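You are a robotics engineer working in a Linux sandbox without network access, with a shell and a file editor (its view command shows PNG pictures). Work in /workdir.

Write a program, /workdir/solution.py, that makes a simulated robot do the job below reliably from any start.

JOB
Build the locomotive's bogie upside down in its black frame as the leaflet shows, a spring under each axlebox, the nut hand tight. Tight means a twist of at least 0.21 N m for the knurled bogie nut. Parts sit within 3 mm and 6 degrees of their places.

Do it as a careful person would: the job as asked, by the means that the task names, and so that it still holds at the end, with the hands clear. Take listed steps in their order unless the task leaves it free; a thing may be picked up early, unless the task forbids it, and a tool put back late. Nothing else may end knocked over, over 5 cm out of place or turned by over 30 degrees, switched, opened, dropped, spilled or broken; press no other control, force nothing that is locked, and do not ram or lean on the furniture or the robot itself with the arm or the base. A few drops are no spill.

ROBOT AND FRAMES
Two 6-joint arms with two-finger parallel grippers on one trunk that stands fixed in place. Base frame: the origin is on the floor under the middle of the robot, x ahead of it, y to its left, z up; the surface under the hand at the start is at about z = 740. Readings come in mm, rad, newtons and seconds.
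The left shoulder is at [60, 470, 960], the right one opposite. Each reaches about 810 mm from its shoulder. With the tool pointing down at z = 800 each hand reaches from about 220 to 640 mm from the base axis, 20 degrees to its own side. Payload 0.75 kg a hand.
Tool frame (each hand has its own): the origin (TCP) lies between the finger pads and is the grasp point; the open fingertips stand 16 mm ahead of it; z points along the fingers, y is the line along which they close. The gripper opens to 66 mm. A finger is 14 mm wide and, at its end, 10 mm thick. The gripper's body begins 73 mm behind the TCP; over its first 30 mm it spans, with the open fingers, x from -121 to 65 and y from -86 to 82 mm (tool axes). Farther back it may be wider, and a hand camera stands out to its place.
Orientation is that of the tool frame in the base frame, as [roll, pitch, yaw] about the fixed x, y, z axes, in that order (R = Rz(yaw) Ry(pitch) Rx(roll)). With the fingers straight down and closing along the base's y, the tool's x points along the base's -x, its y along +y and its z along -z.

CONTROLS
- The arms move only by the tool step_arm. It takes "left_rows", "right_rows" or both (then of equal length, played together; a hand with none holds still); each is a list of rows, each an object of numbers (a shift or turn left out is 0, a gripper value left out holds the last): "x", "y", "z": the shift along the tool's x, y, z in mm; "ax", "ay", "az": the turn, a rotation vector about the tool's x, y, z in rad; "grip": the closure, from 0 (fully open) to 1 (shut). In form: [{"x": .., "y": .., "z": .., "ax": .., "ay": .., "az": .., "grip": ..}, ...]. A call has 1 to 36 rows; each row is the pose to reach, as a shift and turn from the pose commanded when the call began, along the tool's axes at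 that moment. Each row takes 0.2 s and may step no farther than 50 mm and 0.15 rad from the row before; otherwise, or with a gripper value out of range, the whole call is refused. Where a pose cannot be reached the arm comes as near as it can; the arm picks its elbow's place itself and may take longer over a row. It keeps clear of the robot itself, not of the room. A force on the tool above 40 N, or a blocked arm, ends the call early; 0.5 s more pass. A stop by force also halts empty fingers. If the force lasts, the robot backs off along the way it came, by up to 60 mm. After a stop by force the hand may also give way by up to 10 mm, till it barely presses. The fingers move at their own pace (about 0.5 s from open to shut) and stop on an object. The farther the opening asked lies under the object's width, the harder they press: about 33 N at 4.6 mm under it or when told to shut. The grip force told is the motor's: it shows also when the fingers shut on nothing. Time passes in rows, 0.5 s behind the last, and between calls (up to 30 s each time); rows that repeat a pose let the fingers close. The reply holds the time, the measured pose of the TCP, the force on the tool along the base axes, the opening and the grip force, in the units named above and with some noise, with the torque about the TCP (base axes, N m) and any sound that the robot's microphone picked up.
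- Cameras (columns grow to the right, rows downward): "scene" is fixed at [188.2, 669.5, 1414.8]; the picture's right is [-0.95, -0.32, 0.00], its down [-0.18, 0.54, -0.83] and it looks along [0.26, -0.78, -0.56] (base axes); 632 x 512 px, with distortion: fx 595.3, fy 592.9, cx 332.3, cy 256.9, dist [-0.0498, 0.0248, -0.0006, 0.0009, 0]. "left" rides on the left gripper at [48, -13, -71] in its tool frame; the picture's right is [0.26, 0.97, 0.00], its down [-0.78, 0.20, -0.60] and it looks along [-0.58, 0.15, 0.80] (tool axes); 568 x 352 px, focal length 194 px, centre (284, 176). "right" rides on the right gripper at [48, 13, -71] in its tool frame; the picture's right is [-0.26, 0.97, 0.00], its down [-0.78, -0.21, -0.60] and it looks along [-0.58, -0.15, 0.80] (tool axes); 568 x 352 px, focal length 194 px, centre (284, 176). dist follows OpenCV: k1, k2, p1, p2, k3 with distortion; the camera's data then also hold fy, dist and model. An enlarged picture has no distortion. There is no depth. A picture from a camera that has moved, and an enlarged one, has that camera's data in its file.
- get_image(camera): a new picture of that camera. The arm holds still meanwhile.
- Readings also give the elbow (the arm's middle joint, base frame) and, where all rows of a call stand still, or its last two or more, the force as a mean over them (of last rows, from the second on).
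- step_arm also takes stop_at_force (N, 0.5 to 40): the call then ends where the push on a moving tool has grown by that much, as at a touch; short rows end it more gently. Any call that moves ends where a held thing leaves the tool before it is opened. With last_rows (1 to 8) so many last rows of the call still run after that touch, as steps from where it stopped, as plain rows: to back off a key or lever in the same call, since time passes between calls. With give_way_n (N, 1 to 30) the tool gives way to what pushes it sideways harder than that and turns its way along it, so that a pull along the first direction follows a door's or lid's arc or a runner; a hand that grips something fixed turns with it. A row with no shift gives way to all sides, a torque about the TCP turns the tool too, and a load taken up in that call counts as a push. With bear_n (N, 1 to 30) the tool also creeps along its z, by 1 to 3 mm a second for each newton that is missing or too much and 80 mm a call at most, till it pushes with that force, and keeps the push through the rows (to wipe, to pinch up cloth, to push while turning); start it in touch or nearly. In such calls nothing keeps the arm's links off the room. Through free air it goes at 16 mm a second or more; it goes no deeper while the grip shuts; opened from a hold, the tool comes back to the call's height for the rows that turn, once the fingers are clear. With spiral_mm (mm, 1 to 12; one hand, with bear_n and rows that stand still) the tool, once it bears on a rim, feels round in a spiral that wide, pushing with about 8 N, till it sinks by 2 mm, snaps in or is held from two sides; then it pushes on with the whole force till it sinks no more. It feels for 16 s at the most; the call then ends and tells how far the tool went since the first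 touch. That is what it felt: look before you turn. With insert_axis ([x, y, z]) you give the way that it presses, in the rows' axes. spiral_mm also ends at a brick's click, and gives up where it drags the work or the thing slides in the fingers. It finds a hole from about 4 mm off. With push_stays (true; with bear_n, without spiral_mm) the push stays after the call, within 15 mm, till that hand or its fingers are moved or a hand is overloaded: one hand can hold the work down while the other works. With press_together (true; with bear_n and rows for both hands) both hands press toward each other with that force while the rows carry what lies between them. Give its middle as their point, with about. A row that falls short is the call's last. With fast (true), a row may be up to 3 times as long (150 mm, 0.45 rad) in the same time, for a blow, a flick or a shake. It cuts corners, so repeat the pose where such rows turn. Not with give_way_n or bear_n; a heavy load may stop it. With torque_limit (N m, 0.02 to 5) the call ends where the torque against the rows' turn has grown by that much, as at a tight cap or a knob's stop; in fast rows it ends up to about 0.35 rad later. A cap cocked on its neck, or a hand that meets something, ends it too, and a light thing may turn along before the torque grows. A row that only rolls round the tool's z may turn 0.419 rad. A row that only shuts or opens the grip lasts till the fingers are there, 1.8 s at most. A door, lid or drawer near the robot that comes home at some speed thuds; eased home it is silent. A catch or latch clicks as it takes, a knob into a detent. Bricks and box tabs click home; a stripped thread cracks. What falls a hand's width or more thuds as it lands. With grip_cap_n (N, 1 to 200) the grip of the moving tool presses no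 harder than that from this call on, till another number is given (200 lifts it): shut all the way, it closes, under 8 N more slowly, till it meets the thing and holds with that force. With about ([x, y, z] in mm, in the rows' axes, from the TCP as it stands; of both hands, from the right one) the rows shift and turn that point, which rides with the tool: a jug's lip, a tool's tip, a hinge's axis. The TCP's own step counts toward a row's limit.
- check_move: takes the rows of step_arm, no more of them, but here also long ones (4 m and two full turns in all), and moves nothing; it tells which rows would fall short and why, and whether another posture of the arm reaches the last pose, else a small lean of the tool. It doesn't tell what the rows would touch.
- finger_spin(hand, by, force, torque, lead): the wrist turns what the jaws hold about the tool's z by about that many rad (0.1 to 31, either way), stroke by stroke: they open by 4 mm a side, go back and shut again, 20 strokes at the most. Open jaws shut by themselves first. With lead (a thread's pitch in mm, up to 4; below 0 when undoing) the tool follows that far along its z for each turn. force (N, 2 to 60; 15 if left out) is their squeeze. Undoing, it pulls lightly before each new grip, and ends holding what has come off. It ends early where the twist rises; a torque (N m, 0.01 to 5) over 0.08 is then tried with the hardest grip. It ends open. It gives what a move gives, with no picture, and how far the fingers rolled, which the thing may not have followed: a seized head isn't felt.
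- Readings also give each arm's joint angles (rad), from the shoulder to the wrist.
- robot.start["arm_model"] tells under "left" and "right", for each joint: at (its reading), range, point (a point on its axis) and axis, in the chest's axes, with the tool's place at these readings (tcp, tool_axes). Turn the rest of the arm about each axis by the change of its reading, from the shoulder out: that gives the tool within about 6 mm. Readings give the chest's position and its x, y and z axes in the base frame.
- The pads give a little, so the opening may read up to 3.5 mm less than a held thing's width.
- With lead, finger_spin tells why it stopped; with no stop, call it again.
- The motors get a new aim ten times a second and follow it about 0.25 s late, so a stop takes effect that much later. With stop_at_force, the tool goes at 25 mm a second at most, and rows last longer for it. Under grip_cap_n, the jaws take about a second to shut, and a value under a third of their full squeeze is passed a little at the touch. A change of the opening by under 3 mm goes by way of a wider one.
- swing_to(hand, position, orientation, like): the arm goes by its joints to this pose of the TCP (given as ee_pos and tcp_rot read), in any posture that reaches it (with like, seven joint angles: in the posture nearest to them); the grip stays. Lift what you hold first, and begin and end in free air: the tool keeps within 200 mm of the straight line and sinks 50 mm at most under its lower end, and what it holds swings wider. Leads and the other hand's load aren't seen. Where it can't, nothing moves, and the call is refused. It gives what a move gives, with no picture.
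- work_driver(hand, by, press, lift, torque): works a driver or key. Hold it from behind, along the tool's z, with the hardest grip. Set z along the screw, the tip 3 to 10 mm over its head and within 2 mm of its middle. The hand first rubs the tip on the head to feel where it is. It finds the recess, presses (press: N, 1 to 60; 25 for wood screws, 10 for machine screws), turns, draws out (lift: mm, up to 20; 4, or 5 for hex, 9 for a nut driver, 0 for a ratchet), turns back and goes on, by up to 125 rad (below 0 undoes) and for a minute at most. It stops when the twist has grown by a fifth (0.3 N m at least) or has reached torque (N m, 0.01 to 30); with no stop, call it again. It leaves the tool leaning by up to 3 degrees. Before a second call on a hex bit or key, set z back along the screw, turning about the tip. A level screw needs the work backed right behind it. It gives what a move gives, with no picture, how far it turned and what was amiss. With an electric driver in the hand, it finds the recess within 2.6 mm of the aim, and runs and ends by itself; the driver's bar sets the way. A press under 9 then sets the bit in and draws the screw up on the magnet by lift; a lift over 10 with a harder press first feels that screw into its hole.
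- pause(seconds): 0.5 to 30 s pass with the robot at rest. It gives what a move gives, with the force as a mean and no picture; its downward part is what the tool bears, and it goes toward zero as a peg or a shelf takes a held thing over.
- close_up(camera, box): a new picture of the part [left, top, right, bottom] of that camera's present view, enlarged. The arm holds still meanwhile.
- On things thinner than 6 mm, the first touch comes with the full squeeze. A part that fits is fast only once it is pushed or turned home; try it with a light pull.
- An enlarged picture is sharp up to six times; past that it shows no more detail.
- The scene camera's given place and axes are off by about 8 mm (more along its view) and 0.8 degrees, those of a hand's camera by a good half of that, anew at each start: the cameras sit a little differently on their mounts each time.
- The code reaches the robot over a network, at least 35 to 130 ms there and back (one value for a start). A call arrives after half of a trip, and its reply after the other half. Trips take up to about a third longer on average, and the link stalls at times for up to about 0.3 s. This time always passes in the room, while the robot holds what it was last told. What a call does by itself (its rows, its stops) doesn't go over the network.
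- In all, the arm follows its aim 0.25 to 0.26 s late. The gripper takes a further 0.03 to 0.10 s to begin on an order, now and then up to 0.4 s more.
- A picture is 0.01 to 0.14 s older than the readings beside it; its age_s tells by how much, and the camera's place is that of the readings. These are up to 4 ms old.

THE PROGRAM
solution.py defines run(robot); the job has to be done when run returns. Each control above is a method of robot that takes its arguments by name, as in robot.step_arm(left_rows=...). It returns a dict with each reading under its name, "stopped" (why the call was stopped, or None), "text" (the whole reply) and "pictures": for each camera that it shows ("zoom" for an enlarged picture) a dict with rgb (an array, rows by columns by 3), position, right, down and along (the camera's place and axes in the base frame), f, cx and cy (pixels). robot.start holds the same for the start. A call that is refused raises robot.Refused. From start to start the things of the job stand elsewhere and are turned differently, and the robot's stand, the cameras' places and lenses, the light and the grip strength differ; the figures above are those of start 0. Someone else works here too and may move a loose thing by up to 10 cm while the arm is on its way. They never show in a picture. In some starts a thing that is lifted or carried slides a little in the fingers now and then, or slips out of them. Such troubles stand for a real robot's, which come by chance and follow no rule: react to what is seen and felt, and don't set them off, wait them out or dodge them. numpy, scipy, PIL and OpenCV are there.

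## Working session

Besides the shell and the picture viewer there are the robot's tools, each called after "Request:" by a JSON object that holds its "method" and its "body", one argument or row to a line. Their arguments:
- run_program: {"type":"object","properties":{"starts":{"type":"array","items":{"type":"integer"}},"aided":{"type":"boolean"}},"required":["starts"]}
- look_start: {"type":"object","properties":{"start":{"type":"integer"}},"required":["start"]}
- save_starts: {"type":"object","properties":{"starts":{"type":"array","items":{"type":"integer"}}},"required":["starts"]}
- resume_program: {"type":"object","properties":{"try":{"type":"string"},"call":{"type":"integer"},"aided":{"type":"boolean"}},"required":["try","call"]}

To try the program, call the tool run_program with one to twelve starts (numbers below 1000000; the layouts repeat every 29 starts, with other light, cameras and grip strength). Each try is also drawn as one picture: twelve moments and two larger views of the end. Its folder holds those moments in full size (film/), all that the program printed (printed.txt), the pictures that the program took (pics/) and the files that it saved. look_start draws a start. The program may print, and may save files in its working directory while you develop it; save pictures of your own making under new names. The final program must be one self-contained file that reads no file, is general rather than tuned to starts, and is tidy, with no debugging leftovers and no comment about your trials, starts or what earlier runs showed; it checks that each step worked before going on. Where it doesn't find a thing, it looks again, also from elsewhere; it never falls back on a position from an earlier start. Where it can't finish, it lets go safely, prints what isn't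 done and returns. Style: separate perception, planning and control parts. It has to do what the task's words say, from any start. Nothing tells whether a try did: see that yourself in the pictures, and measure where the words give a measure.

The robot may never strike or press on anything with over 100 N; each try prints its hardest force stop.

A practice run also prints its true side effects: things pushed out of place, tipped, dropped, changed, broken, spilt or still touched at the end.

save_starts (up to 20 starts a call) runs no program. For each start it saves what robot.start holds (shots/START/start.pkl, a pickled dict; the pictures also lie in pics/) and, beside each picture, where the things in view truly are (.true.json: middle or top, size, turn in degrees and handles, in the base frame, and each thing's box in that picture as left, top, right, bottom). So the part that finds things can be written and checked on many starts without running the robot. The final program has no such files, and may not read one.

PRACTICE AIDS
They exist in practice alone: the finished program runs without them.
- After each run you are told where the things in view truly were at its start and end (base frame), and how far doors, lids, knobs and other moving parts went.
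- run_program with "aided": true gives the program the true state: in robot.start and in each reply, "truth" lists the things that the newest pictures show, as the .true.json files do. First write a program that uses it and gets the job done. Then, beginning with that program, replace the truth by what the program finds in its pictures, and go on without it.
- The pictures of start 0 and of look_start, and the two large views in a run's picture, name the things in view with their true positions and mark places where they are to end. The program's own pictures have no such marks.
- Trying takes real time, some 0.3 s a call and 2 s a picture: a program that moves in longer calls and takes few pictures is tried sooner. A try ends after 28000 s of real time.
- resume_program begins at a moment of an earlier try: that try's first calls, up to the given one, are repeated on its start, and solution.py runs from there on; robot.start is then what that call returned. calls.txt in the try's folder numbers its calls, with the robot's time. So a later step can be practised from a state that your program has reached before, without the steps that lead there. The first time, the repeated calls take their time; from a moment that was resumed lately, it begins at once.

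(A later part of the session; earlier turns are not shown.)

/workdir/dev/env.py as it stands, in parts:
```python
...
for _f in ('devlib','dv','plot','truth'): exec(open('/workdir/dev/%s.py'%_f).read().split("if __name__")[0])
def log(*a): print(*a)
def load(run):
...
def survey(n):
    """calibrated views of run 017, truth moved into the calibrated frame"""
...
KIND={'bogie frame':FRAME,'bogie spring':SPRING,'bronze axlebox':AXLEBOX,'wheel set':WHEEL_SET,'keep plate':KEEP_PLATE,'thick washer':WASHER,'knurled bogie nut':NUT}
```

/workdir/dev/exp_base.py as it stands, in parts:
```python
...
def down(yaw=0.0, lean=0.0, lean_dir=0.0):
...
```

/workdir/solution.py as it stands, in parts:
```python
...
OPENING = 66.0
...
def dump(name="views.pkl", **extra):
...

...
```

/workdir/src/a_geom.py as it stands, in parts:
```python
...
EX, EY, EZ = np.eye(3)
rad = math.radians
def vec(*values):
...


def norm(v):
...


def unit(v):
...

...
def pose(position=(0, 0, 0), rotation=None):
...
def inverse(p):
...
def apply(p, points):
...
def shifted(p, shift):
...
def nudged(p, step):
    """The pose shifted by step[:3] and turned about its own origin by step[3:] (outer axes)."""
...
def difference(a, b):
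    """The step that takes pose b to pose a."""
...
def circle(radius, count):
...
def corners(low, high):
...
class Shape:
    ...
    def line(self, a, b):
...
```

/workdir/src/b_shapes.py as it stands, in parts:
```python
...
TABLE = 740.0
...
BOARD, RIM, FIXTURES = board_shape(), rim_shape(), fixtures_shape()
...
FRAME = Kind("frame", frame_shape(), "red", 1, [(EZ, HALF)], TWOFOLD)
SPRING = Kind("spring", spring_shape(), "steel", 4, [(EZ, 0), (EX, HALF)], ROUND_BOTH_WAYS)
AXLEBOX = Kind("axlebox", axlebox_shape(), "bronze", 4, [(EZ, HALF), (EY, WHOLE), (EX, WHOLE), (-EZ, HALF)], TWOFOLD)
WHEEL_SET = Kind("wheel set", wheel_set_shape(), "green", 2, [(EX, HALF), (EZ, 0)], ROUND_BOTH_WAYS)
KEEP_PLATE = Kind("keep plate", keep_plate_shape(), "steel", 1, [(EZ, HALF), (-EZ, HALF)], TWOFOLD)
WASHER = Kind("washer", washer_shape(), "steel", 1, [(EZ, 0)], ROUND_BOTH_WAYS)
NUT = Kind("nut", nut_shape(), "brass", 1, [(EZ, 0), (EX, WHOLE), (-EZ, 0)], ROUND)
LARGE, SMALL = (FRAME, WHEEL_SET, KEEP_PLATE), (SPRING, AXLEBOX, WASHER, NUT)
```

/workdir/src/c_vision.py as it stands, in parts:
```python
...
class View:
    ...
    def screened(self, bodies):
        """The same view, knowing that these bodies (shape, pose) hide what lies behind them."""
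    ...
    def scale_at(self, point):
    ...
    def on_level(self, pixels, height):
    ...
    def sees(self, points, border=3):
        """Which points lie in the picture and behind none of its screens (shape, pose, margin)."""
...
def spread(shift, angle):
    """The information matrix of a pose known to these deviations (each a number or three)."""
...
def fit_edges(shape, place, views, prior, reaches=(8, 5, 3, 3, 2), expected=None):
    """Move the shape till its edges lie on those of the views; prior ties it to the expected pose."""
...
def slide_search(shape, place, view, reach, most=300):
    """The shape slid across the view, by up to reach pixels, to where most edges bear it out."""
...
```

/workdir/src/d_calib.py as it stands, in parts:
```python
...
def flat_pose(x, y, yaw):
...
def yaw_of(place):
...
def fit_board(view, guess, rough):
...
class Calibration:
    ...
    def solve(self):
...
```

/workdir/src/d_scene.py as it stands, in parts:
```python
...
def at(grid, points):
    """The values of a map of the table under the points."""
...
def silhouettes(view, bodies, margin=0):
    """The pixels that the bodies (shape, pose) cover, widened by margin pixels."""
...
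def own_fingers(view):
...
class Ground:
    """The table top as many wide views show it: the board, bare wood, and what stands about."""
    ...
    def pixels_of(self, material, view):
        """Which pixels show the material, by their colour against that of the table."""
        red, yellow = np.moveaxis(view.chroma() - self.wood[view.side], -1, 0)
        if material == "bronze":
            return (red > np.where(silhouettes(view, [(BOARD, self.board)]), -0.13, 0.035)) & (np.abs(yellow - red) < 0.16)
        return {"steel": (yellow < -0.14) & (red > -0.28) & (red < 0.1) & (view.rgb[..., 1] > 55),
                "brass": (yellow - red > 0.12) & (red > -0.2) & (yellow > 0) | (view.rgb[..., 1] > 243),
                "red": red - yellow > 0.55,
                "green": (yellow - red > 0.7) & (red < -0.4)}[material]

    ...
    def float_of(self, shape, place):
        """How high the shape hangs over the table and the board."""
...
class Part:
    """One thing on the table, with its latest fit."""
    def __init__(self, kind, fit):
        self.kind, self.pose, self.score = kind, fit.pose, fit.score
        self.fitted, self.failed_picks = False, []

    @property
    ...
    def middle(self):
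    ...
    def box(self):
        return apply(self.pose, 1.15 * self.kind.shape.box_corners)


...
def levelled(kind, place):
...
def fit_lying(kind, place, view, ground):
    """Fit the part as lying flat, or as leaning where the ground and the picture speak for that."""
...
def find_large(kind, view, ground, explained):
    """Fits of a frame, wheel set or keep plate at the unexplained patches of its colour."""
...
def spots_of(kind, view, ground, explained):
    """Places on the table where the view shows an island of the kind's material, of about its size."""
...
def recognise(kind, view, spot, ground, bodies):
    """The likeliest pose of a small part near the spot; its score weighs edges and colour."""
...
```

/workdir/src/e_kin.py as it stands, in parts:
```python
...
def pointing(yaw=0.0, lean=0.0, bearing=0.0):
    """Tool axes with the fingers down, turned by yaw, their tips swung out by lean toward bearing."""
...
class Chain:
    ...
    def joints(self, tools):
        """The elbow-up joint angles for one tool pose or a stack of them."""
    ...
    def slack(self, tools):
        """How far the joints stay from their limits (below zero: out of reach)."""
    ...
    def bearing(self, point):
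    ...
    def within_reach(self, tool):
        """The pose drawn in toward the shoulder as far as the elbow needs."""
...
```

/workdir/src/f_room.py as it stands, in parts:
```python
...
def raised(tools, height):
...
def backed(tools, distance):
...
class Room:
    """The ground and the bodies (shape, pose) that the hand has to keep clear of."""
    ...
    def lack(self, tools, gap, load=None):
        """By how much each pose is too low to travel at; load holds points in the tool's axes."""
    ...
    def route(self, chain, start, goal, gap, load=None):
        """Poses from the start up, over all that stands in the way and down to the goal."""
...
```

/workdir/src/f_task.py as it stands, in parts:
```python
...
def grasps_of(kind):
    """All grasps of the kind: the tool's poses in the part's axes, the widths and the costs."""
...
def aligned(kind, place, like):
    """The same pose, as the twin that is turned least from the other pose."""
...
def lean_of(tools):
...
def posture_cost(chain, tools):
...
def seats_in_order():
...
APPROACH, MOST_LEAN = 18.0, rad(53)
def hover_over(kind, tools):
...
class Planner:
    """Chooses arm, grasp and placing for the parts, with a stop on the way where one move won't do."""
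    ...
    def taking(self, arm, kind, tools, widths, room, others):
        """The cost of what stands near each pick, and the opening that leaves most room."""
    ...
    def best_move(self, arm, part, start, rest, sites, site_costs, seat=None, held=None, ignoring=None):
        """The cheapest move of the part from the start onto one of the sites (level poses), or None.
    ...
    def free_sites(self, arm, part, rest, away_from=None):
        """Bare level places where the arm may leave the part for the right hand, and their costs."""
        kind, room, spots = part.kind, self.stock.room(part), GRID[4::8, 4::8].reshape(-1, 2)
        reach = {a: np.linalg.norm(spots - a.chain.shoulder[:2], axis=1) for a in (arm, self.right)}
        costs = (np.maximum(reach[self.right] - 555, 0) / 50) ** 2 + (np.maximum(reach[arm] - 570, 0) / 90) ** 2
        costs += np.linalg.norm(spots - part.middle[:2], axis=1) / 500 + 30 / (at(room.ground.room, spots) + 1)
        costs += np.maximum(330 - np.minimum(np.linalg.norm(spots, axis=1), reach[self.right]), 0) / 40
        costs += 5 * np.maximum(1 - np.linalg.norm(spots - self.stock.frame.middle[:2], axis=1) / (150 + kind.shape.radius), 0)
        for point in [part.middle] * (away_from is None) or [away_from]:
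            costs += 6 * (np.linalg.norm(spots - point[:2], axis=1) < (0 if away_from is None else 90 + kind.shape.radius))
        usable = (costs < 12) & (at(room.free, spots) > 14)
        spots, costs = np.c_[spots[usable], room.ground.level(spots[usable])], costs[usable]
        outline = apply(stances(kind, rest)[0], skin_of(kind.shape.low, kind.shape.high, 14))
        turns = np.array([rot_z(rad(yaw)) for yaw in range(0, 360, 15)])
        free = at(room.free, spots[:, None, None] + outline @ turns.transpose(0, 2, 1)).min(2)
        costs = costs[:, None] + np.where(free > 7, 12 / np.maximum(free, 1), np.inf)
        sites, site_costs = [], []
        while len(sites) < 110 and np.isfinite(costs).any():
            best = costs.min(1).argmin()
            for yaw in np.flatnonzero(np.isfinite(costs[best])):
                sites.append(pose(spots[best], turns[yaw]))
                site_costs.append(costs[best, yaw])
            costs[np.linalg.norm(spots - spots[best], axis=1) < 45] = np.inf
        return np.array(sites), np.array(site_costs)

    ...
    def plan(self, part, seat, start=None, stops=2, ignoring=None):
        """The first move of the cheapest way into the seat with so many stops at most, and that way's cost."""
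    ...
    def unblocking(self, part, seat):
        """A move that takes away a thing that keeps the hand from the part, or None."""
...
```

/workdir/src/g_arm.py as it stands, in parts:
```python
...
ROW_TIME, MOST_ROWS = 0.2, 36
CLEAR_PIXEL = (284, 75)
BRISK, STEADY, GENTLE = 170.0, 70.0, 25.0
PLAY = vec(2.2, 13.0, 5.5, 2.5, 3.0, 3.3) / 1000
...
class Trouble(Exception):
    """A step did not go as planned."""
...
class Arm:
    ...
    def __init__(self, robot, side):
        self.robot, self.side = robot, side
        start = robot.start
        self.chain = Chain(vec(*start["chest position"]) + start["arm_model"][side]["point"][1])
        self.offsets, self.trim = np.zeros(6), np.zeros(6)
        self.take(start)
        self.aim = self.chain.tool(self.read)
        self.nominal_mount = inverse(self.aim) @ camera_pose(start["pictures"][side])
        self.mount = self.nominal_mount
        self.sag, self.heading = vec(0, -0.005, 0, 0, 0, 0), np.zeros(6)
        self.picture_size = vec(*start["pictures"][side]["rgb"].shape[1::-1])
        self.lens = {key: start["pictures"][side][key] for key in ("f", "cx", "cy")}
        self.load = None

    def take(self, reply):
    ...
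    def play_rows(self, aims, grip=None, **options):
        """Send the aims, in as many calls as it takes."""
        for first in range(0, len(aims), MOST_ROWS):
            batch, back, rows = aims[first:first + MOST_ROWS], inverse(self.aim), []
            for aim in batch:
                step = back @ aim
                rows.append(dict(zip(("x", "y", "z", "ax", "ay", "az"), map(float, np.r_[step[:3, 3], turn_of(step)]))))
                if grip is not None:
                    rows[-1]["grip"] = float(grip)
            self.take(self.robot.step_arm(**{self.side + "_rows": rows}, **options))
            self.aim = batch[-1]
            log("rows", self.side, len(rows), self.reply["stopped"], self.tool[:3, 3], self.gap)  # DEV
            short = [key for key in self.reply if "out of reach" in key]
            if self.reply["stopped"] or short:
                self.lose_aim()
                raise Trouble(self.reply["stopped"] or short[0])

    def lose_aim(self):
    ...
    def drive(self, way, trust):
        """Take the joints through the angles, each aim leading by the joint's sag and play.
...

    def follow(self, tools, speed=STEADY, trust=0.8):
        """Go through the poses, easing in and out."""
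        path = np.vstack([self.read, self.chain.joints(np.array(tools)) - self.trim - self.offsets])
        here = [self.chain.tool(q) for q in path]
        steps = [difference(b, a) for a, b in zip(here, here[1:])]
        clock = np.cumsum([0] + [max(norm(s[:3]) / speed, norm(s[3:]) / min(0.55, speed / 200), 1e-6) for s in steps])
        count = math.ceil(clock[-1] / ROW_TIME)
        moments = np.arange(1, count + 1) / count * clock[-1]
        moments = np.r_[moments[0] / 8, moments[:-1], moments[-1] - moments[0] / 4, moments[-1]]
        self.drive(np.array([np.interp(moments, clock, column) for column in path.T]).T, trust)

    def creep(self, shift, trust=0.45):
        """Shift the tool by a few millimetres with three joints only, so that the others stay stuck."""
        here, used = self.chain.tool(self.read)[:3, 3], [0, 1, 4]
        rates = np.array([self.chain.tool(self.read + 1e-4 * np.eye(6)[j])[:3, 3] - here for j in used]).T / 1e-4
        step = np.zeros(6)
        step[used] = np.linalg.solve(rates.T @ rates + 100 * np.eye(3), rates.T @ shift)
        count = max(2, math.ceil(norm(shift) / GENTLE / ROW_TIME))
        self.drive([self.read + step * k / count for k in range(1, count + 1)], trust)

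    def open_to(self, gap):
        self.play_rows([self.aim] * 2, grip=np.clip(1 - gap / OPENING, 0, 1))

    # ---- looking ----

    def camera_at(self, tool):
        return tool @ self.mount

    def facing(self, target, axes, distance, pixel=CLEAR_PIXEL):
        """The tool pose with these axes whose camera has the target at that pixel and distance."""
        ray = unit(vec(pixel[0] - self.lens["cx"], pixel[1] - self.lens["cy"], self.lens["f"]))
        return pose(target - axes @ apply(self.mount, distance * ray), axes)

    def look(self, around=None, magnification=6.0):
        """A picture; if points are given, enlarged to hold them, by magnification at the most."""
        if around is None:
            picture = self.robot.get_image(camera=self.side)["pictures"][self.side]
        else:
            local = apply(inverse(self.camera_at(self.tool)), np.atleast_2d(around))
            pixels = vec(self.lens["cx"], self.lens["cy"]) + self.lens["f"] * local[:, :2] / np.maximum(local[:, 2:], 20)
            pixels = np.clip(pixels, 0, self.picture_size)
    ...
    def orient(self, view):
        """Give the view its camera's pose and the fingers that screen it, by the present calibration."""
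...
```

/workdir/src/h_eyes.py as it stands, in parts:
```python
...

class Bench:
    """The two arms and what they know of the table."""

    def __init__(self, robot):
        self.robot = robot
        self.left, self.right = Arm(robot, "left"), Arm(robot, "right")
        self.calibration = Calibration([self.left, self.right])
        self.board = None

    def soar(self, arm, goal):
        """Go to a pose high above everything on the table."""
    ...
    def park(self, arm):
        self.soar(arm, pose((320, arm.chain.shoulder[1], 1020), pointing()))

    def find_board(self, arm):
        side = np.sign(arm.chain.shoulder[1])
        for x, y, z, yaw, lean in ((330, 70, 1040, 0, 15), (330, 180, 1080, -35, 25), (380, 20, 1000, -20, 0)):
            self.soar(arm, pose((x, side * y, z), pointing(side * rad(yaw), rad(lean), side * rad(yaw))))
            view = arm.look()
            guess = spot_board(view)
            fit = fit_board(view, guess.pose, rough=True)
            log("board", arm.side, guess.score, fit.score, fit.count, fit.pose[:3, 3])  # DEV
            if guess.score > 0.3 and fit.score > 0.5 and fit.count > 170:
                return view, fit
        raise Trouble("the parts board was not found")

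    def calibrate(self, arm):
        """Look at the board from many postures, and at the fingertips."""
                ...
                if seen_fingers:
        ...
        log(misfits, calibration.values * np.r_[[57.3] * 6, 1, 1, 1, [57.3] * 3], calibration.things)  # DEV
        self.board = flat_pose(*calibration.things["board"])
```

```bash
cd /workdir; cat > src/d_stock.py <<'EOF'

# ======================================================================================
# Perception: keeping track of the parts
# ======================================================================================

SURE = {FRAME: 0.55, WHEEL_SET: 0.45, KEEP_PLATE: 0.55, SPRING: 0.69, AXLEBOX: 0.62, WASHER: 0.74, NUT: 0.66}
DOUBTFUL = 0.45
FRAME_NEARBY = spread((8, 8, 3), (0.012, 0.012, 0.08))


def turned_spread(axes, shift, angle):
    """Like spread, with the deviations given along the axes."""
    both = np.kron(np.eye(2), axes[:3, :3])
    return both @ spread(shift, angle) @ both.T


class Stock:
    """The parts as last seen, and the spots that may be parts."""

    def __init__(self, ground):
        self.ground, self.parts, self.doubts = ground, [], []

    def of(self, kind):
        return [part for part in self.parts if part.kind is kind]

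    @property
    def frame(self):
        return self.of(FRAME)[0]

    def loose(self):
        return [part for part in self.parts if part.seat is None and part.kind is not FRAME]

    def missing(self):
        return [kind for kind in (*LARGE, WASHER, NUT, AXLEBOX, SPRING) if len(self.of(kind)) < kind.count]

    def room(self, *without):
        return Room(self.ground, [part.body for part in self.parts if part not in without])

    def bodies(self, *without):
        return self.room(*without).bodies + [(RIM, self.ground.board)]

    def move_frame(self, place):
        self.frame.pose = place
        for part in self.parts:
            if part.seat:
                part.pose = place @ part.seat.pose

    def note(self, kind, fit):
        """Take a fit for a part if it is good and no better one stands in its place, else for a doubt."""
        part = Part(kind, fit)
        rivals = [other for other in self.parts if other.kind.shape.distance([apply(inverse(other.pose), part.middle)])[0] < 2.5]
        if fit.score < DOUBTFUL or any(other.kind in LARGE or other.seat or other.margin >= part.margin for other in rivals):
            return
        if part.margin < 0:
            self.doubts.append(part)
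        else:
            self.parts = [other for other in self.parts if other not in rivals] + [part]

    def add_large(self, view):
        for kind in LARGE:
            if kind in self.missing():
                explained = silhouettes(view, own_fingers(view) + [part.body for part in self.parts], 4)
                for fit in find_large(kind, view, self.ground, explained):
                    if kind in self.missing() and all(norm(part.middle - fit.pose[:3, 3]) > 45 for part in self.of(kind)):
                        self.parts.append(Part(kind, fit))

    def triangulate(self, views):
        """Fit the large parts to all the views at once."""
        for part in self.parts:
            showing = [view.screened(self.room(part).bodies) for view in views if view.sees(part.middle[None], 40)[0]]
            fit = fit_edges(part.kind.shape, part.pose, showing[::1 + len(showing) // 9], spread(15, 0.2), (6, 4, 3, 2, 2))
            log("large", part.kind.name, part.score, fit.score, fit.pose[:3, 3], fit.pose[:3, 3] - part.middle)  # DEV
            if part.kind is WHEEL_SET and fit.score > 0.4:
                part.pose = fit.pose

    def spots(self, kind, view):
        """Where the view shows what may be another part of the kind."""
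        margin = 2 * view.scale_at(view.on_level(view.size / 2, TABLE))
        return spots_of(kind, view, self.ground, silhouettes(view, self.bodies() + own_fingers(view), margin))

    def refit(self, part, view):
        """The fit of a loose part near where it was last seen."""
        if part.kind in SMALL:
            return recognise(part.kind, view, part.middle, self.ground, self.bodies(part))
        view, shape = view.screened(self.room(part).bodies), part.kind.shape
        starts = (part.pose, slide_search(shape, part.pose, view, 20 * view.scale_at(part.middle)).pose)
        starts = [fit_edges(shape, start, [view], spread((15, 15, 4), 0.15), (14, 10, 7)).pose for start in starts]
        return max((fit_lying(part.kind, start, view, self.ground) for start in starts), key=lambda fit: fit.score)

    def refit_frame(self, views):
        """The fit of the frame near where it was last seen; the first view is a wide one."""
        frame = self.frame
        views = [view.screened([part.body for part in self.parts if part is not frame]) for view in views]
        expected = flat_pose(*frame.middle[:2], yaw_of(frame.pose))
        fit = fit_edges(FRAME.shape, frame.pose, views[:1], FRAME_NEARBY, (7, 5, 3, 2), expected)
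        if fit.score < SURE[FRAME] + 0.1:
            slid = slide_search(FRAME.shape, frame.pose, views[0], 25 * views[0].scale_at(frame.middle)).pose
            fit = max(fit, fit_edges(FRAME.shape, slid, views[:1], FRAME_NEARBY, (14, 10, 7, 5, 3, 2), expected), key=lambda fit: fit.score)
        if len(views) > 1:
            fit.pose = fit_edges(FRAME.shape, fit.pose, views, FRAME_NEARBY, (4, 3, 3), expected).pose
        return fit


def fit_held(kind, view, grasp):
    """The fit of the part between the fingers, where it may have slid or swung from the planned grasp."""
    expected = view.tool @ inverse(grasp)
    prior = turned_spread(view.tool, (3, 0.4, 3), (0.02, 0.25, 0.02))
    scale = view.scale_at(expected[:3, 3])
    reaches = [max(2, round(reach * min(scale, 6))) for reach in (2.5, 1.8, 1.2, 0.8, 0.5, 0.4)]
    best = fit_edges(kind.shape, expected, [view], prior, reaches)
    if best.score < 0.7:
        for x, z, angle in ((4, 0, 0), (-4, 0, 0), (0, 5, 0), (0, -5, 0), (0, 0, 0.3), (0, 0, -0.3), (0, 3, 0.6), (0, 3, -0.6)):
            start = nudged(expected, np.r_[view.tool[:3, :3] @ (x, 0, z), angle * view.tool[:3, 1]])
            fit = fit_edges(kind.shape, start, [view], prior, reaches, expected)
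            best = fit if fit.score > best.score + 0.04 else best
    best.pose = aligned(kind, best.pose, expected)
    return best
EOF
python3 - <<'EOF'
p='/workdir/src/d_scene.py'; s=open(p).read()
s=s.replace("""        self.fitted, self.failed_picks = False, []
""","""        self.seat, self.failed_picks = None, []

    @property
    def margin(self):
        return self.score - SURE[self.kind]
""")
s=s.replace("""apply(self.pose, 1.15 * self.kind.shape.box_corners)""","""apply(self.pose, self.kind.shape.box_corners + 6 * np.sign(self.kind.shape.box_corners))""")
s=s.replace("(view.rgb[..., 1] > 243)","(view.rgb[..., 1] > 235)")
open(p,'w').write(s)

p='/workdir/src/g_arm.py'; s=open(p).read()
old=s[s.index("    def follow(self"):s.index("    # ---- looking ----")]
new='''    def follow(self, tools, speed=STEADY, trust=0.8):
        """Go through the poses, easing in and out and slowing at corners."""
        path = np.vstack([self.read, self.chain.joints(np.array(tools)) - self.trim - self.offsets])
        here = [self.chain.tool(q) for q in path]
        steps = np.array([difference(b, a) for a, b in zip(here, here[1:])])
        lengths, angles = np.linalg.norm(steps[:, :3], axis=1), np.linalg.norm(steps[:, 3:], axis=1)
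        bends = np.r_[0, np.linalg.norm(np.diff(steps[:, :3] / np.maximum(lengths, 3)[:, None], axis=0), axis=1)]
        clock = np.cumsum(np.r_[0, np.maximum(lengths / speed, angles / min(0.6, speed / 200)) + bends * speed / 800 + 1e-6])
        count = math.ceil(clock[-1] / ROW_TIME)
        moments = np.arange(1, count + 1) / count * clock[-1]
        moments = np.r_[moments[0] / 8, moments[:-1], moments[-1] - moments[0] / 4, moments[-1]]
        self.drive(np.array([np.interp(moments, clock, column) for column in path.T]).T, trust)

    def go_straight(self, goal, speed=STEADY, trust=0.8):
        self.follow([self.chain.within_reach(tool) for tool in line(self.tool, goal)], speed, trust)

    def creep(self, shift, trust=0.45):
        """Shift the tool by a few millimetres with three joints only, so that the others stay stuck."""
        here = self.chain.tool(self.read)[:3, 3]
        rates = np.array([self.chain.tool(self.read + 1e-4 * axis)[:3, 3] - here for axis in np.eye(6)]).T / 1e-4
        used = max(([0, 1, 4], [0, 1, 3]), key=lambda used: abs(np.linalg.det(rates[:, used])))
        rates, step = rates[:, used], np.zeros(6)
        step[used] = np.linalg.solve(rates.T @ rates + 100 * np.eye(3), rates.T @ shift)
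        count = max(2, math.ceil(norm(shift) / GENTLE / ROW_TIME))
        self.drive([self.read + step * k / count for k in range(1, count + 1)], trust)

    def ease(self, point, aside=0.7, above=0.9, stride=4.0, rounds=10):
        """Creep to the point, to within so much aside and above, or till something bars the way down.

        Tells how far above the point the tool has ended.
        """
        stalls = 0
        for _ in range(rounds):
            start, sag = self.tool[:3, 3], self.sag.copy()
            way = point - start
            if norm(way[:2]) < aside and -2 * above < -way[2] < above or stalls == 2:
                break
            way[2] = np.clip(way[2], -stride, stride) if not -2 * above < -way[2] < above else 0
            self.creep(way)
            barred = way[2] < -0.8 and start[2] - self.tool[2, 3] < -0.25 * way[2]
            stalls = stalls + 1 if barred else 0
            if barred and way[2] < -2:
                self.sag = sag
            log("    ease", way, point - self.tool[:3, 3], self.reply[self.side + "_force"], stalls)  # DEV
        return self.tool[2, 3] - point[2]

    def open_to(self, gap):
        self.play_rows([self.aim] * 2, grip=np.clip(1 - gap / OPENING, 0, 1))

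    def holds(self, width):
        return width - 4.5 < self.gap < width + 2.5

'''
s=s.replace(old,new)
s=s.replace("        self.load = None\n","")
open(p,'w').write(s)

p='/workdir/src/h_eyes.py'; s=open(p).read()
s=s.replace("""        self.board = None

    def soar""","""        self.overviews, self.stock, self.move = [], None, None

    def soar""")
s=s.replace("""            view = arm.look()
            fit = fit_board(view, flat_pose(*calibration.things["board"]), rough=True)
""","""            view = arm.look()
            self.overviews.append((arm, view))
            fit = fit_board(view, flat_pose(*calibration.things["board"]), rough=True)
""")
s=s.replace("""        self.board = flat_pose(*calibration.things["board"])
""","""
    def get_to_know(self):
        \"\"\"Calibrate both arms, map the table and find the parts.\"\"\"
        for arm, other in ((self.left, self.right), (self.right, self.left)):
            self.park(other)
            self.calibrate(arm)
        for arm, view in self.overviews:
            arm.orient(view)
        views, self.overviews = [view for _, view in reversed(self.overviews)], []
        self.stock = Stock(Ground(flat_pose(*self.calibration.things["board"]), views))
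        for view in views:
            self.stock.add_large(view.screened([]))
        self.stock.triangulate(views)
        self.search(self.stock.missing, None, cautious=True)

    # ---- getting about ----

    def travel(self, arm, goal):
        \"\"\"Take the hand, and what it holds, over everything to the goal; the other hand makes way.\"\"\"
        other = self.left if arm is self.right else self.right
        if norm(other.tool[:3, 3] - parking(other)[:3, 3]) > 30:
            self.park(other)
        move = self.move if self.move and self.move.arm is arm else None
        room = self.stock.room(move and move.part)
        load = move and apply(inverse(move.grasp), move.part.kind.shape.vertices)
        arm.follow(room.route(arm.chain, arm.tool, goal, arm.gap, load), CARRYING if move else BRISK)

    def viewpoint(self, arm, target, distance, without=None, shunned=(), upright=0.0):
        \"\"\"A tool pose with a steep, free view of the target, if any, and not from the shunned places.\"\"\"
        room, outward = self.stock.room(without, self.move and self.move.part), arm.chain.bearing(target)
        tools = np.array([arm.facing(target, pointing(rad(yaw), rad(lean), outward + rad(aside)), distance)
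                          for yaw in range(0, 360, 20) for lean, aside in VIEWING_LEANS])
        costs = posture_cost(arm.chain, tools)
        tools, costs = tools[np.isfinite(costs)], costs[np.isfinite(costs)]
        if not len(tools):
            return None
        cameras = tools @ arm.mount
        sights = unit(cameras[:, :3, 3] - target)
        rays = (target + circle(4, 4))[:, None, None] + sights[:, None] * np.arange(6, 150, 3)[:, None]
        costs = 0.1 * costs + np.arccos(sights[:, 2]) + 2 * (rays[..., 2] < at(room.tops, rays)).any(2).mean(0)
        costs += upright * np.abs(cameras[:, 0, 0]) + 0.1 * np.abs(arm.chain.joints(tools) - arm.read).max(1)
        for eye in shunned:
            costs += np.maximum(1 - np.linalg.norm(sights - unit(eye - target), axis=1) / 0.45, 0)
        costs += np.where(room.lack(tools, arm.gap) < 0, 0, np.inf)
        return tools[costs.argmin()] if np.isfinite(costs.min()) else None

    def face(self, arms, target, distance, **wishes):
        \"\"\"Bring the first of the arms that can see the target to where it does.\"\"\"
        for arm, farther in itertools.product(arms, (0, 50, 110)):
            tool = self.viewpoint(arm, target, distance + farther, **wishes)
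            if tool is not None:
                self.travel(arm, tool)
                return arm
        return None

    def arms_for(self, point):
        return sorted((self.left, self.right), key=lambda arm: norm(point - arm.chain.shoulder) + 90 * (arm is self.left))

    # ---- searching ----

    def scan(self, arms, target, distance, shunned):
        \"\"\"Look over a stretch of the table for the parts that are missing.\"\"\"
        stock = self.stock
        arm = self.face(arms, target, distance, shunned=shunned, upright=0.5)
        if arm:
            if arm.gap > 25:
                arm.open_to(14)
            if set(stock.missing()) & set(LARGE):
                stock.add_large(arm.look())
            view = arm.look(target + distance / 330 * corners((-95, -140, 0), (95, 140, 0)))
            shunned.append(view.eye)
            for kind in stock.missing():
                for spot in stock.spots(kind, view) if kind in SMALL else ():
                    if kind in stock.missing():
                        fit = recognise(kind, arm.look(spot + corners((-25, -25, 0), (25, 25, 0))), spot, stock.ground, stock.bodies())
                        log("  spot", kind.name, spot, fit.score, fit.pose[:3, 3])  # DEV
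                        stock.note(kind, fit)

    def clear_up_doubts(self):
        \"\"\"Look from near by at the spots that may be missing parts.\"\"\"
        stock, checked = self.stock, []
        doubts, stock.doubts = sorted(stock.doubts, key=lambda doubt: -doubt.margin), []
        for doubt in doubts:
            known = [part.middle for part in stock.parts + [other for other in checked if other.kind is doubt.kind]]
            if doubt.kind in stock.missing() and all(norm(doubt.middle - point) > 11 for point in known) and len(checked) < 6:
                checked.append(doubt)
                arm = self.face(self.arms_for(doubt.middle), doubt.middle, 170)
                if arm:
                    fit = stock.refit(doubt, arm.look(doubt.surroundings))
                    log("  doubt", doubt.kind.name, doubt.middle, doubt.score, fit.score)  # DEV
                    stock.note(doubt.kind, fit)
        stock.doubts = []

    def search(self, wanted, near, cautious=False):
        \"\"\"Scan about the point, if one is given, and then the whole table twice, while wanted() holds.\"\"\"
        board = self.stock.ground.board
        rounds = [[(apply(board, (x * way, y, 5)), 330) for y, way in rows for x in columns] for rows, columns in (
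            (((-50, 1), (-290, -1), (190, 1)), (-130, 0, 130)), (((250, -1), (70, 1), (-170, -1), (-390, 1)), (-170, -60, 60, 160)))]
        if near is not None:
            near = vec(*near[:2], TABLE + 5)
            rounds = [[(near, 300)], [(near + shift, 330) for shift in circle(1, 4) * (110, 130, 0)]] + [
                sorted(stations, key=lambda station: norm(station[0] - near)) for stations in rounds]
        shunned = []
        for index, stations in enumerate(rounds):
            earlier = list(shunned)
            for target, distance in stations:
                if wanted():
                    seen_from = list(earlier) * (index > 0)
                    self.scan(self.arms_for(target), target, distance, seen_from)
                    shunned += seen_from[-1:]
            self.clear_up_doubts()
        log("stock", [(part.kind.name, part.middle, round(part.score, 2)) for part in self.stock.loose()], [k.name for k in self.stock.missing()])  # DEV
""")
s=s.replace("""        self.soar(arm, pose((320, arm.chain.shoulder[1], 1020), pointing()))
""","""        if self.stock:
            arm.follow(self.stock.room().route(arm.chain, arm.tool, parking(arm), arm.gap), BRISK)
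        else:
            self.soar(arm, parking(arm))
""")
s=s.replace('''class Bench:''','''def parking(arm):
    return pose((320, arm.chain.shoulder[1], 1020), pointing())


VIEWING_LEANS = [(0, 0)] + [(lean, aside) for lean in (12, 24, 36, 46) for aside in (-60, -30, 0, 30, 60)] + [
    (12, aside) for aside in (120, 180, 240)]


class Bench:''')
s=s.replace("self.search(self.stock.missing, None, cautious=True)","self.search(self.stock.missing, None)").replace("def search(self, wanted, near, cautious=False)","def search(self, wanted, near)")
open(p,'w').write(s)
p='/workdir/src/g_arm.py'; s=open(p).read()
s=s.replace("BRISK, STEADY, GENTLE = 170.0, 70.0, 25.0","BRISK, CARRYING, STEADY, GENTLE = 170.0, 130.0, 70.0, 25.0")
s=s.replace("CLEAR_PIXEL = (284, 75)","CLEAR_PIXEL = (284, 80)")
open(p,'w').write(s)
p='/workdir/src/d_scene.py'; s=open(p).read()
s=s.replace("""np.sign(self.kind.shape.box_corners))
""","""np.sign(self.kind.shape.box_corners))

    @property
    def surroundings(self):
        reach = 1.3 * self.kind.shape.radius + 14
        return self.middle + corners((-reach, -reach, 0), (reach, reach, 0))
""")
open(p,'w').write(s)
EOF
cat > src/i_job.py <<'EOF'

# ======================================================================================
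# Control: the job
# ======================================================================================

NUT_PITCH, NUT_TORQUE = 1.25, 0.3
FEELING_ROUND = [(0, 0), (0, 0), (1.5, 0), (-1.5, 0), (0, 1.5), (0, -1.5)]


class Job(Bench):
    """Builds the bogie step by step, looking before and after each."""

    def __init__(self, robot):
        super().__init__(robot)
        self.seats, self.planner = seats_in_order(), None

    def build(self):
        self.get_to_know()
        self.planner = Planner(self.stock, self.left, self.right)
        for seat in self.seats:
            self.fill(seat)
            checkpoint(self)  # DEV

    def fill(self, seat):
        for _ in range(16):
            try:
                self.work_on(seat)
            except Trouble as trouble:
                log("TROUBLE", trouble)  # DEV
                self.recover()
            if seat.part:
                return
        raise Trouble(f"the {seat.kind.name} could not be fitted")

    def work_on(self, seat):
        """Make one move that brings a part to the seat or nearer to it."""
        move = self.choose(seat)
        if self.pick_up(move):
            if move.seat:
                self.insert(move)
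            else:
                self.put_down(move)

    def choose(self, seat):
        stock = self.stock
        if FRAME in stock.missing() or not any(part.kind is seat.kind for part in stock.loose()):
            self.search(lambda: {FRAME, seat.kind} & set(stock.missing()), None)
        if FRAME in stock.missing():
            raise Trouble("the frame was not found")
        parts = sorted((part for part in stock.loose() if part.kind is seat.kind),
                       key=lambda part: norm(part.middle - self.right.chain.shoulder) + 100 * len(part.failed_picks))
        for way in (lambda part: self.planner.plan(part, seat)[0], lambda part: self.planner.unblocking(part, seat)):
            for part in parts:
                move = way(part)
                if move:
                    log("PLAN", move.part.kind.name, move.arm.side, "seat" if move.seat else "table", move.start[:3, 3], move.goal[:3, 3], "cost %.2f" % move.cost, "lean", np.degrees(lean_of(np.array([move.pick, move.goal @ move.grasp]))), move.width, move.opening, move.release, inverse(move.grasp)[:3, 3], "t", move.arm.reply["time_s"], "cpu", cpu())  # DEV
                    return move
        raise Trouble(f"no {seat.kind.name} can be reached")

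    # ---- taking ----

    def lose(self, part):
        """Forget the part's place, and search for it from there."""
        log("LOST", part.kind.name, part.middle)  # DEV
        self.stock.parts.remove(part)
        self.search(lambda: part.kind in self.stock.missing(), part.middle)

    def sight(self, arm, part):
        """Look at the part from where the hand is; tells whether it is there."""
        view = arm.look(part.surroundings)
        fit = self.stock.refit(part, view)
        log("  sight", fit.score, fit.flat, fit.pose[:3, 3], fit.pose[:3, 3] - part.middle, truth_near(part, self))  # DEV
        seen = fit.score > SURE[part.kind] - 0.07
        if seen:
            part.pose = fit.pose
        return seen

    def pick_up(self, move):
        """Take the part as planned; tells whether that could be done."""
        arm, part, kind = move.arm, move.part, move.part.kind
        arm.open_to(min(OPENING, move.opening + 12))
        self.travel(arm, arm.chain.within_reach(hover_over(kind, move.pick)))
        if not self.sight(arm, part):
            if not (self.face([arm], part.middle, 170, without=part) and self.sight(arm, part)):
                self.lose(part)
                return False
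            self.travel(arm, arm.chain.within_reach(hover_over(kind, move.pick)))
        if not self.planner.adapt(move):
            return False
        arm.open_to(move.opening)
        arm.follow([arm.chain.within_reach(tool) for tool in
                    line(arm.tool, backed(move.pick, APPROACH)) + line(backed(move.pick, APPROACH), backed(move.pick, 9))])
        above = arm.ease(move.pick[:3, 3], aside=0.9, stride=5.0)
        arm.open_to(0)
        log("  grip", above, arm.gap, move.width, difference(arm.tool, move.pick) * np.r_[1, 1, 1, 57, 57, 57])  # DEV
        if not arm.holds(move.width):
            part.failed_picks.append(move.pick)
            arm.open_to(move.opening)
            arm.go_straight(backed(arm.tool, APPROACH))
            return False
        off = inverse(move.start) @ arm.tool
        move.grasp = shifted(move.grasp, (off[:3, 3] - move.grasp[:3, 3]) @ move.grasp[:3, [0, 2]] @ move.grasp[:3, [0, 2]].T)
        self.move = move
        arm.go_straight(raised(arm.tool, 14), 40)
        return True

    def check_hold(self, move):
        """Look at the part in the hand and note how it is held."""
        arm, part = move.arm, move.part
        part.pose = arm.tool @ inverse(move.grasp)
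        if not arm.holds(move.width):
            raise Trouble(f"the {part.kind.name} has left the fingers")
        view = arm.look(part.box)
        fit = fit_held(part.kind, view, move.grasp)
        log("  held", fit.score, fit.count, difference(inverse(view.tool) @ fit.pose, inverse(move.grasp)) * np.r_[1, 1, 1, 57, 57, 57])  # DEV
        note_fit(view, part.kind, fit)  # DEV
        if fit.score > 0.4:
            part.pose, move.grasp = fit.pose, inverse(fit.pose) @ view.tool
        return view

    def let_go(self, move):
        arm = move.arm
        move.part.pose, self.move = arm.tool @ inverse(move.grasp), None
        arm.open_to(move.release)

    def put_down(self, move):
        arm, part = move.arm, move.part
        self.travel(arm, raised(move.goal @ move.grasp, 25))
        self.check_hold(move)
        goal = move.goal @ move.grasp
        goal = raised(goal, max(0.0, 0.8 - self.stock.room().height(goal[None], move.release)[0]))
        arm.go_straight(raised(goal, 9))
        arm.ease(goal[:3, 3], aside=3.0, above=0.7, stride=4.5)
        self.let_go(move)
        part.pose, part.failed_picks = levelled(part.kind, part.pose), []
        part.pose = raised(part.pose, -self.stock.ground.float_of(*part.body))
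        arm.go_straight(raised(backed(arm.tool, 10), 14), 50)

    # ---- fitting ----

    def sight_frame(self, arm, *zoomed):
        """Look at the frame from where the hand is; tells whether it is there."""
        view = arm.look()
        fit = self.stock.refit_frame([view, *zoomed])
        log("  frame", fit.score, fit.count, difference(fit.pose, self.stock.frame.pose) * np.r_[1, 1, 1, 57, 57, 57], "z", fit.pose[2, 3])  # DEV
        note_fit(view, FRAME, fit)  # DEV
        seen = fit.score > SURE[FRAME] - 0.12 and fit.count > 200
        if seen:
            self.stock.move_frame(fit.pose)
        return seen

    def line_up(self, move, in_frame):
        """Hold the part over its seat, by the pictures; returns the tool's pose with the part seated."""
        arm, seat = move.arm, move.seat
        for _ in range(5):
            hover = raised(self.stock.frame.pose @ in_frame @ move.grasp, seat.clear + 9)
            if norm(difference(hover, arm.tool)[:2]) > 12:
                self.travel(arm, hover)
            else:
                arm.go_straight(hover)
            if not self.sight_frame(arm, self.check_hold(move)):
                raise Trouble("the frame is not where it was")
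            goal = self.stock.frame.pose @ in_frame @ move.grasp
            off = difference(raised(goal, seat.clear + 9), arm.tool)
            if norm(off[:3]) < 4.5 and norm(off[3:]) < rad(1.8):
                break
        return goal

    def lower(self, arm, goal, seat):
        """Take the part down to its seat; tells whether nothing barred the way."""
        point = goal[:3, 3]
        if arm.tool[2, 3] - point[2] > seat.entry + 16:
            arm.go_straight(raised(goal, seat.entry + 11), 40)
        arm.ease(point + (seat.entry + 3) * EZ, aside=0.5, above=1.5)
        height = max(seat.entry - 5.5, seat.drop)
        if arm.ease(point + height * EZ, aside=2.0, above=1.2, stride=4.5) > 2.5:
            return False
        while height > seat.drop + 8:
            height -= 7
            arm.go_straight(raised(goal, height), GENTLE, trust=0.2)
            if arm.tool[2, 3] - point[2] > height + 4.5:
                return False
        return arm.ease(point + (seat.drop + 0.3) * EZ, aside=2.5, stride=4.5) < 2.8

    def insert(self, move):
        arm, part, seat = move.arm, move.part, move.seat
        in_frame = raised(inverse(self.stock.frame.pose) @ move.goal, -seat.drop)
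        for x, y in FEELING_ROUND:
            goal = shifted(self.line_up(move, in_frame), self.stock.frame.pose[:3, :3] @ (x, y, 0))
            if part.kind is NUT:
                return self.screw_on(move, goal)
            if self.lower(arm, goal, seat):
                break
            log("  BARRED", arm.tool[2, 3] - goal[2, 3])  # DEV
            arm.go_straight(raised(arm.tool, goal[2, 3] + seat.clear + 9 - arm.tool[2, 3]), 40)
        else:
            raise Trouble(f"the {part.kind.name} does not go in")
        self.let_go(move)
        arm.go_straight(raised(arm.tool, seat.clear + 12), 50)
        seat.part, part.seat = part, seat
        self.stock.move_frame(self.stock.frame.pose)
        self.inspect(arm, seat)

    def inspect(self, arm, seat):
        """Look whether the part sits in its seat; if not, it counts as loose again."""
        part, stock = seat.part, self.stock
        arm.open_to(45)
        self.face([arm], part.middle, 150 if part.kind in SMALL else 200, without=part)
        self.sight_frame(arm)
        view = arm.look(part.box).screened(stock.room(part).bodies)
        fit = fit_edges(part.kind.shape, part.pose, [view], spread(3, 0.1), (10, 7, 5, 3, 3, 2))
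        off = difference(inverse(stock.frame.pose) @ aligned(part.kind, fit.pose, part.pose), seat.pose)
        log("  SEATED", part.kind.name, fit.score, fit.count, off * np.r_[1, 1, 1, 57, 57, 57], truth_near(part, self))  # DEV
        note_fit(view, part.kind, fit)  # DEV

    def screw_on(self, move, goal):
        arm, seat = move.arm, move.seat
        point = goal[:3, 3]
        arm.ease(point + (seat.entry + 3) * EZ, aside=0.5, above=1.5)
        log("  nut at", arm.ease(point + (seat.entry - 6) * EZ, aside=2.0, stride=3.0) + seat.entry - 6)  # DEV
        checkpoint(self, "nut")  # DEV
        for _ in range(6):
            arm.take(self.robot.finger_spin(hand=arm.side, by=31, lead=NUT_PITCH, torque=NUT_TORQUE))
            log("  spin", arm.tool[:3, 3] - point, arm.reply["stopped"], {k: v for k, v in arm.reply.items() if not k.startswith(("left", "right", "chest", "text", "truth"))})  # DEV
            if arm.reply["stopped"]:
                break
        arm.lose_aim()
        self.let_go(move)
        arm.go_straight(raised(arm.tool, 30), 50)
        seat.part, move.part.seat = move.part, seat
        self.stock.move_frame(self.stock.frame.pose)
        self.inspect(arm, seat)

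    # ---- when things go wrong ----

    def recover(self):
        """Get the hand free after trouble: put down what it holds, or search for what it has lost."""
        move = self.move
        if move and move.arm.holds(move.width):
            move.arm.go_straight(raised(move.arm.tool, 25), 40)
            aside = self.planner.setting_aside(move)
            if aside:
                self.move = aside
                return self.put_down(aside)
        self.move = None
        for arm in (self.left, self.right):
            if arm.tool[2, 3] < TABLE + 150:
                arm.open_to(arm.gap + 8)
                arm.go_straight(raised(backed(arm.tool, 10), 20), 50)
        if move:
            move.part.pose = move.arm.tool @ inverse(move.grasp)
            self.lose(move.part)


def run(robot):
    job = Job(robot)
    job = resumed(job, robot)  # DEV
    try:
        job.build()
    except Trouble as trouble:
        print("Not done:", trouble)
    for arm in (job.right, job.left):
        job.park(arm)
EOF
python3 - <<'EOF'
p='/workdir/src/f_task.py'; s=open(p).read()
s+='''
    def adapt(self, move):
        """Keep the move's grasp for the part as now seen; tells whether that is still a good one."""
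        part = move.part
        start = aligned(part.kind, part.pose, move.start)
        change, move.start = difference(start, move.start), start
        if norm(change[:3]) > 25 or norm(change[3:]) > rad(25):
            return False
        others = self.stock.room(part)
        room, pick, widths = Room(others.ground, others.bodies[1:] + [(part.kind.shape, start)]), move.pick[None], vec(move.width)
        cost, opening = self.taking(move.arm, part.kind, pick, widths, room, others)
        move.opening, height = opening[0], room.height(pick, opening)[0]
        log("  adapt", change * np.r_[1, 1, 1, 57, 57, 57], cost, height)  # DEV
        return np.isfinite(cost[0]) and height > -0.5 and move.arm.chain.slack(move.pick) > 0

    def setting_aside(self, held):
        """A move that puts what the hand holds on a free place, or None."""
        part = held.part
        for rest in range(len(part.kind.rests)):
            move = self.best_move(held.arm, part, held.start, rest, *self.free_sites(held.arm, part, rest), held=held)
            if move:
                return move
        return None
'''
s=s.replace("""        for point in [part.middle] * (away_from is None) or [away_from]:
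            costs += 6 * (np.linalg.norm(spots - point[:2], axis=1) < (0 if away_from is None else 90 + kind.shape.radius))
""","""        if away_from is not None:
            costs += 8 * (np.linalg.norm(spots - away_from[:2], axis=1) < 100 + kind.shape.radius)
""")
open(p,'w').write(s)
EOF
cat > dev/devlib.py <<'EOF'

import pickle, time, os, sys
np.set_printoptions(precision=2, suppress=True, linewidth=250)
TAG, STATE = [""], dict(n=0, calls=0, truth=[], fits=0)
cpu = lambda: round(time.process_time(), 1)
def log(*a):
    a = [round(float(x), 2) if isinstance(x, (float, np.floating)) else x for x in a]
    with open("log.txt", "a") as f: print(*a, file=f)
def keep_view(view, picture):
    STATE["n"] += 1; view.n = STATE["n"]
    with open("views.pks", "ab") as f:
        pickle.dump(dict(n=view.n, picture={**picture, "rgb": cv2.imencode(".png", picture["rgb"])[1]}, camera=view.camera, tool=view.tool, joints=view.joints, gap=view.gap, side=view.side), f)
    log("    view", view.n, "f %.0f" % view.f)
def note_fit(view, kind, fit):
    with open("fits.pks", "ab") as f: pickle.dump((view.n, kind.name, fit.pose, fit.score, [(getattr(s, "label", None), p) for s, p, _ in view.screens]), f)
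for _k in LARGE + SMALL: _k.shape.label = _k.name
NAMES = {'bogie frame': 'frame', 'bogie spring': 'spring', 'bronze axlebox': 'axlebox', 'wheel set': 'wheel set', 'keep plate': 'keep plate', 'thick washer': 'washer', 'knurled bogie nut': 'nut'}
def truth_near(part, job):
    T = STATE["truth"]
    if "board" not in STATE: return ""
    M = job.stock.ground.board @ inverse(flat_pose(*STATE["board"][:2], 0))
    c = [(apply(M, t["centre"]), t) for t in T if NAMES.get(t["name"]) == part.kind.name]
    if not c: return ""
    p, t = min(c, key=lambda e: norm(e[0] - part.middle))
    out = "true %s tilt %s" % (p, t["tilt"])
    F = [t for t in T if t["name"] == "bogie frame"]
    if part.seat and F: out += " in frame %s" % apply(inverse(flat_pose(*F[0]["centre"][:2], rad(F[0]["yaw"]))), t["centre"])
    return out
class _P(pickle.Pickler):
    def persistent_id(self, o):
        if isinstance(o, Kind): return ("kind", o.name)
        if isinstance(o, Spy): return ("robot", 0)
        if type(o) is type and o.__name__ in ("Job", "Arm", "Chain", "Stock", "Ground", "Part", "Seat", "Move", "Planner", "Calibration") : return ("class", o.__name__)
def load_job(path, robot=None):
    class U(pickle.Unpickler):
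        def persistent_load(self, pid):
            return robot if pid[0] == "robot" else globals()[pid[1]] if pid[0] == "class" else [k for k in LARGE + SMALL if k.name == pid[1]][0]
    import gzip
    return U(gzip.open(path, "rb")).load()
def checkpoint(job, tag=""):
    import gzip
    with gzip.open("job_%04d%s.pk" % (STATE["calls"], tag), "wb", compresslevel=1) as f: _P(f).dump(job)
class Spy:
    def __init__(self, robot): self.robot, self.start, self.Refused = robot, robot.start, robot.Refused; self.note(robot.start)
    def note(self, r):
        if r.get("truth"):
            STATE["truth"] = r["truth"]
            for t in r["truth"]:
                if t["name"] == "bogie parts board": STATE["board"] = t["centre"]
        r.pop("truth", None)
    def __getattr__(self, name):
        def call(**k):
            STATE["calls"] += 1
            r = getattr(self.robot, name)(**k); self.note(r)
            odd = {key: r[key] for key in r if not key.startswith(("left_", "right_", "chest")) and key not in ("text", "stopped", "time_s", "pictures")}
            if odd or r["stopped"]: log("  !!", STATE["calls"], name, r["stopped"], odd, r["text"][:400] if name != "step_arm" or r["stopped"] else "")
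            return r
        return call
RESUME = None
def resumed(job, robot):
    spy = Spy(robot)
    if RESUME: job = load_job(RESUME, spy); STATE["calls"] = int(os.path.basename(RESUME)[4:8])
    job.robot = job.left.robot = job.right.robot = spy
    return job
EOF
sed -i 's/log("rows", self.side, len(rows)/log("      rows", STATE["calls"], self.side, len(rows)/' src/g_arm.py
cat > /tmp/p1.py <<'EOF'
exec(open('/workdir/dev/env.py').read())
import time,sys
t=time.time()
for k in SMALL+LARGE: print(k.name,len(grasps_of(k)[0]),end='; ')
print(len(SKIN),len(OUTERMOST),time.time()-t)
for n in map(int,sys.argv[1:]):
    V,B,T,A=survey(n); G=Ground(B,[v for v in V if v.f<200 and v.tag=='cal']); S=Stock(G)
    W=[v for v in V if v.f<200][::-1]
    for v in W: S.add_large(v.screened([]))
    S.triangulate(W)
    for v in V:
        if isinstance(v.tag,dict) and v.sees(v.tag['p'][None],10)[0] and all(norm(p.middle-v.tag['p'])>10 for p in S.parts):
            k=KIND[v.tag['name']]; S.note(k,recognise(k,v,v.tag['p'],G,S.bodies()))
    S.parts+= [d for d in S.doubts if all(norm(p.middle-d.middle)>10 for p in S.parts)]
    j=Job.__new__(Job); j.stock=S; j.left,j.right=A['left'],A['right']
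    for a in A.values(): a.robot=None
    import gzip
    with gzip.open('/workdir/dev/stock%d.pk'%n,'wb') as f: _P(f).dump(j)
    print(n,[k.name for k in S.missing()])
EOF
sed -i 's/^def log(\*a): print(\*a)/def log(*a): print(*[round(float(x),2) if isinstance(x,(float,np.floating)) else x for x in a])/' dev/env.py
(python3 /tmp/p1.py 1 3 4 6 > /tmp/o1 2>&1 &  python3 /tmp/p1.py 7 10 12 13 > /tmp/o2 2>&1; wait); cat /tmp/o1 /tmp/o2
```

```text
spring 18208; axlebox 2752; washer 13895; nut 18144; frame 384; wheel set 8064; keep plate 2400; 1180 38 0.6796739101409912
large frame 0.74 0.68 [ 545.92 -302.95  740.77] [-0.76 -0.36  1.05]
large wheel set 0.65 0.58 [545.9   74.71 790.75] [-4.61 -1.3   4.15]
large keep plate 0.85 0.8 [527.08 -40.91 764.74] [-0.44  0.45  0.68]
large wheel set 0.66 0.58 [543.6  179.35 790.42] [-2.22 -0.39 -1.38]
1 ['spring']
large frame 0.78 0.75 [ 395.35 -370.02  741.28] [-0.45  0.55  1.55]
large wheel set 0.64 0.51 [501.77  12.93 789.36] [-4.34 -2.05  4.6 ]
large keep plate 0.85 0.84 [ 478.18 -102.51  766.24] [-1.16  0.28  2.19]
large wheel set 0.57 0.57 [501.22 117.88 790.26] [-2.28 -3.9   3.59]
3 ['spring']
large frame 0.78 0.6 [ 408.07 -317.26  741.76] [2.36 2.43 1.99]
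large keep plate 0.84 0.78 [474.17 -44.24 766.44] [-1.22 -0.33  2.4 ]
large wheel set 0.64 0.53 [433.1  117.46 787.59] [-2.41  0.42  4.1 ]
large wheel set 0.69 0.55 [471.57 273.55 779.88] [-1.09 -2.93  3.97]
4 ['spring']
large frame 0.76 0.74 [ 364.61 -266.2   740.25] [ 0.09 -0.66  0.53]
large wheel set 0.58 0.54 [540.39 192.51 778.8 ] [ 0.64 -0.54  1.51]
large wheel set 0.65 0.53 [498.59  61.41 789.79] [-5.25 -2.35  4.27]
large keep plate 0.85 0.81 [475.13 -52.92 765.6 ] [-1.34  0.41  1.53]
6 ['axlebox']
spring 18208; axlebox 2752; washer 13895; nut 18144; frame 384; wheel set 8064; keep plate 2400; 1180 38 0.5986721515655518
large frame 0.71 0.62 [ 495.28 -364.92  740.23] [ 0.33 -0.22  0.44]
large wheel set 0.6 0.59 [ 472.52 -219.48  781.65] [-1.32  2.17  3.88]
large keep plate 0.76 0.76 [528.17 -50.   765.58] [-0.65  0.57  1.52]
large wheel set 0.57 0.53 [504.34 146.07 787.97] [-4.99 -0.77  1.22]
7 []
large frame 0.77 0.7 [ 522.99 -348.91  742.13] [-1.53 -0.31  2.37]
large wheel set 0.63 0.41 [552.42  66.03 787.23] [-4.17 -1.57  4.56]
large keep plate 0.85 0.8 [526.44 -51.65 766.32] [-1.1   0.28  2.26]
large wheel set 0.61 0.43 [612.05 221.64 778.23] [-1.96 -2.14  1.21]
10 []
large frame 0.74 0.68 [ 431.29 -240.61  740.85] [ 0.17 -0.51  1.14]
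large wheel set 0.6 0.34 [510.17  66.89 783.71] [-1.49 -1.26  1.84]
large keep plate 0.81 0.81 [480.46 -50.89 766.2 ] [-1.67  0.33  2.18]
large wheel set 0.51 0.43 [651.97 325.71 777.44] [ 0.56  1.8  -2.23]
12 ['axlebox']
large frame 0.8 0.72 [ 558.19 -375.86  741.01] [-0.15  0.3   1.23]
large wheel set 0.67 0.59 [644.02  68.32 790.16] [-2.85 -3.13  3.55]
large keep plate 0.85 0.79 [622.07 -47.28 764.77] [-0.04  0.98  0.75]
large wheel set 0.69 0.61 [661.36 240.74 779.12] [-1.65 -0.49  2.39]
13 ['axlebox']
```

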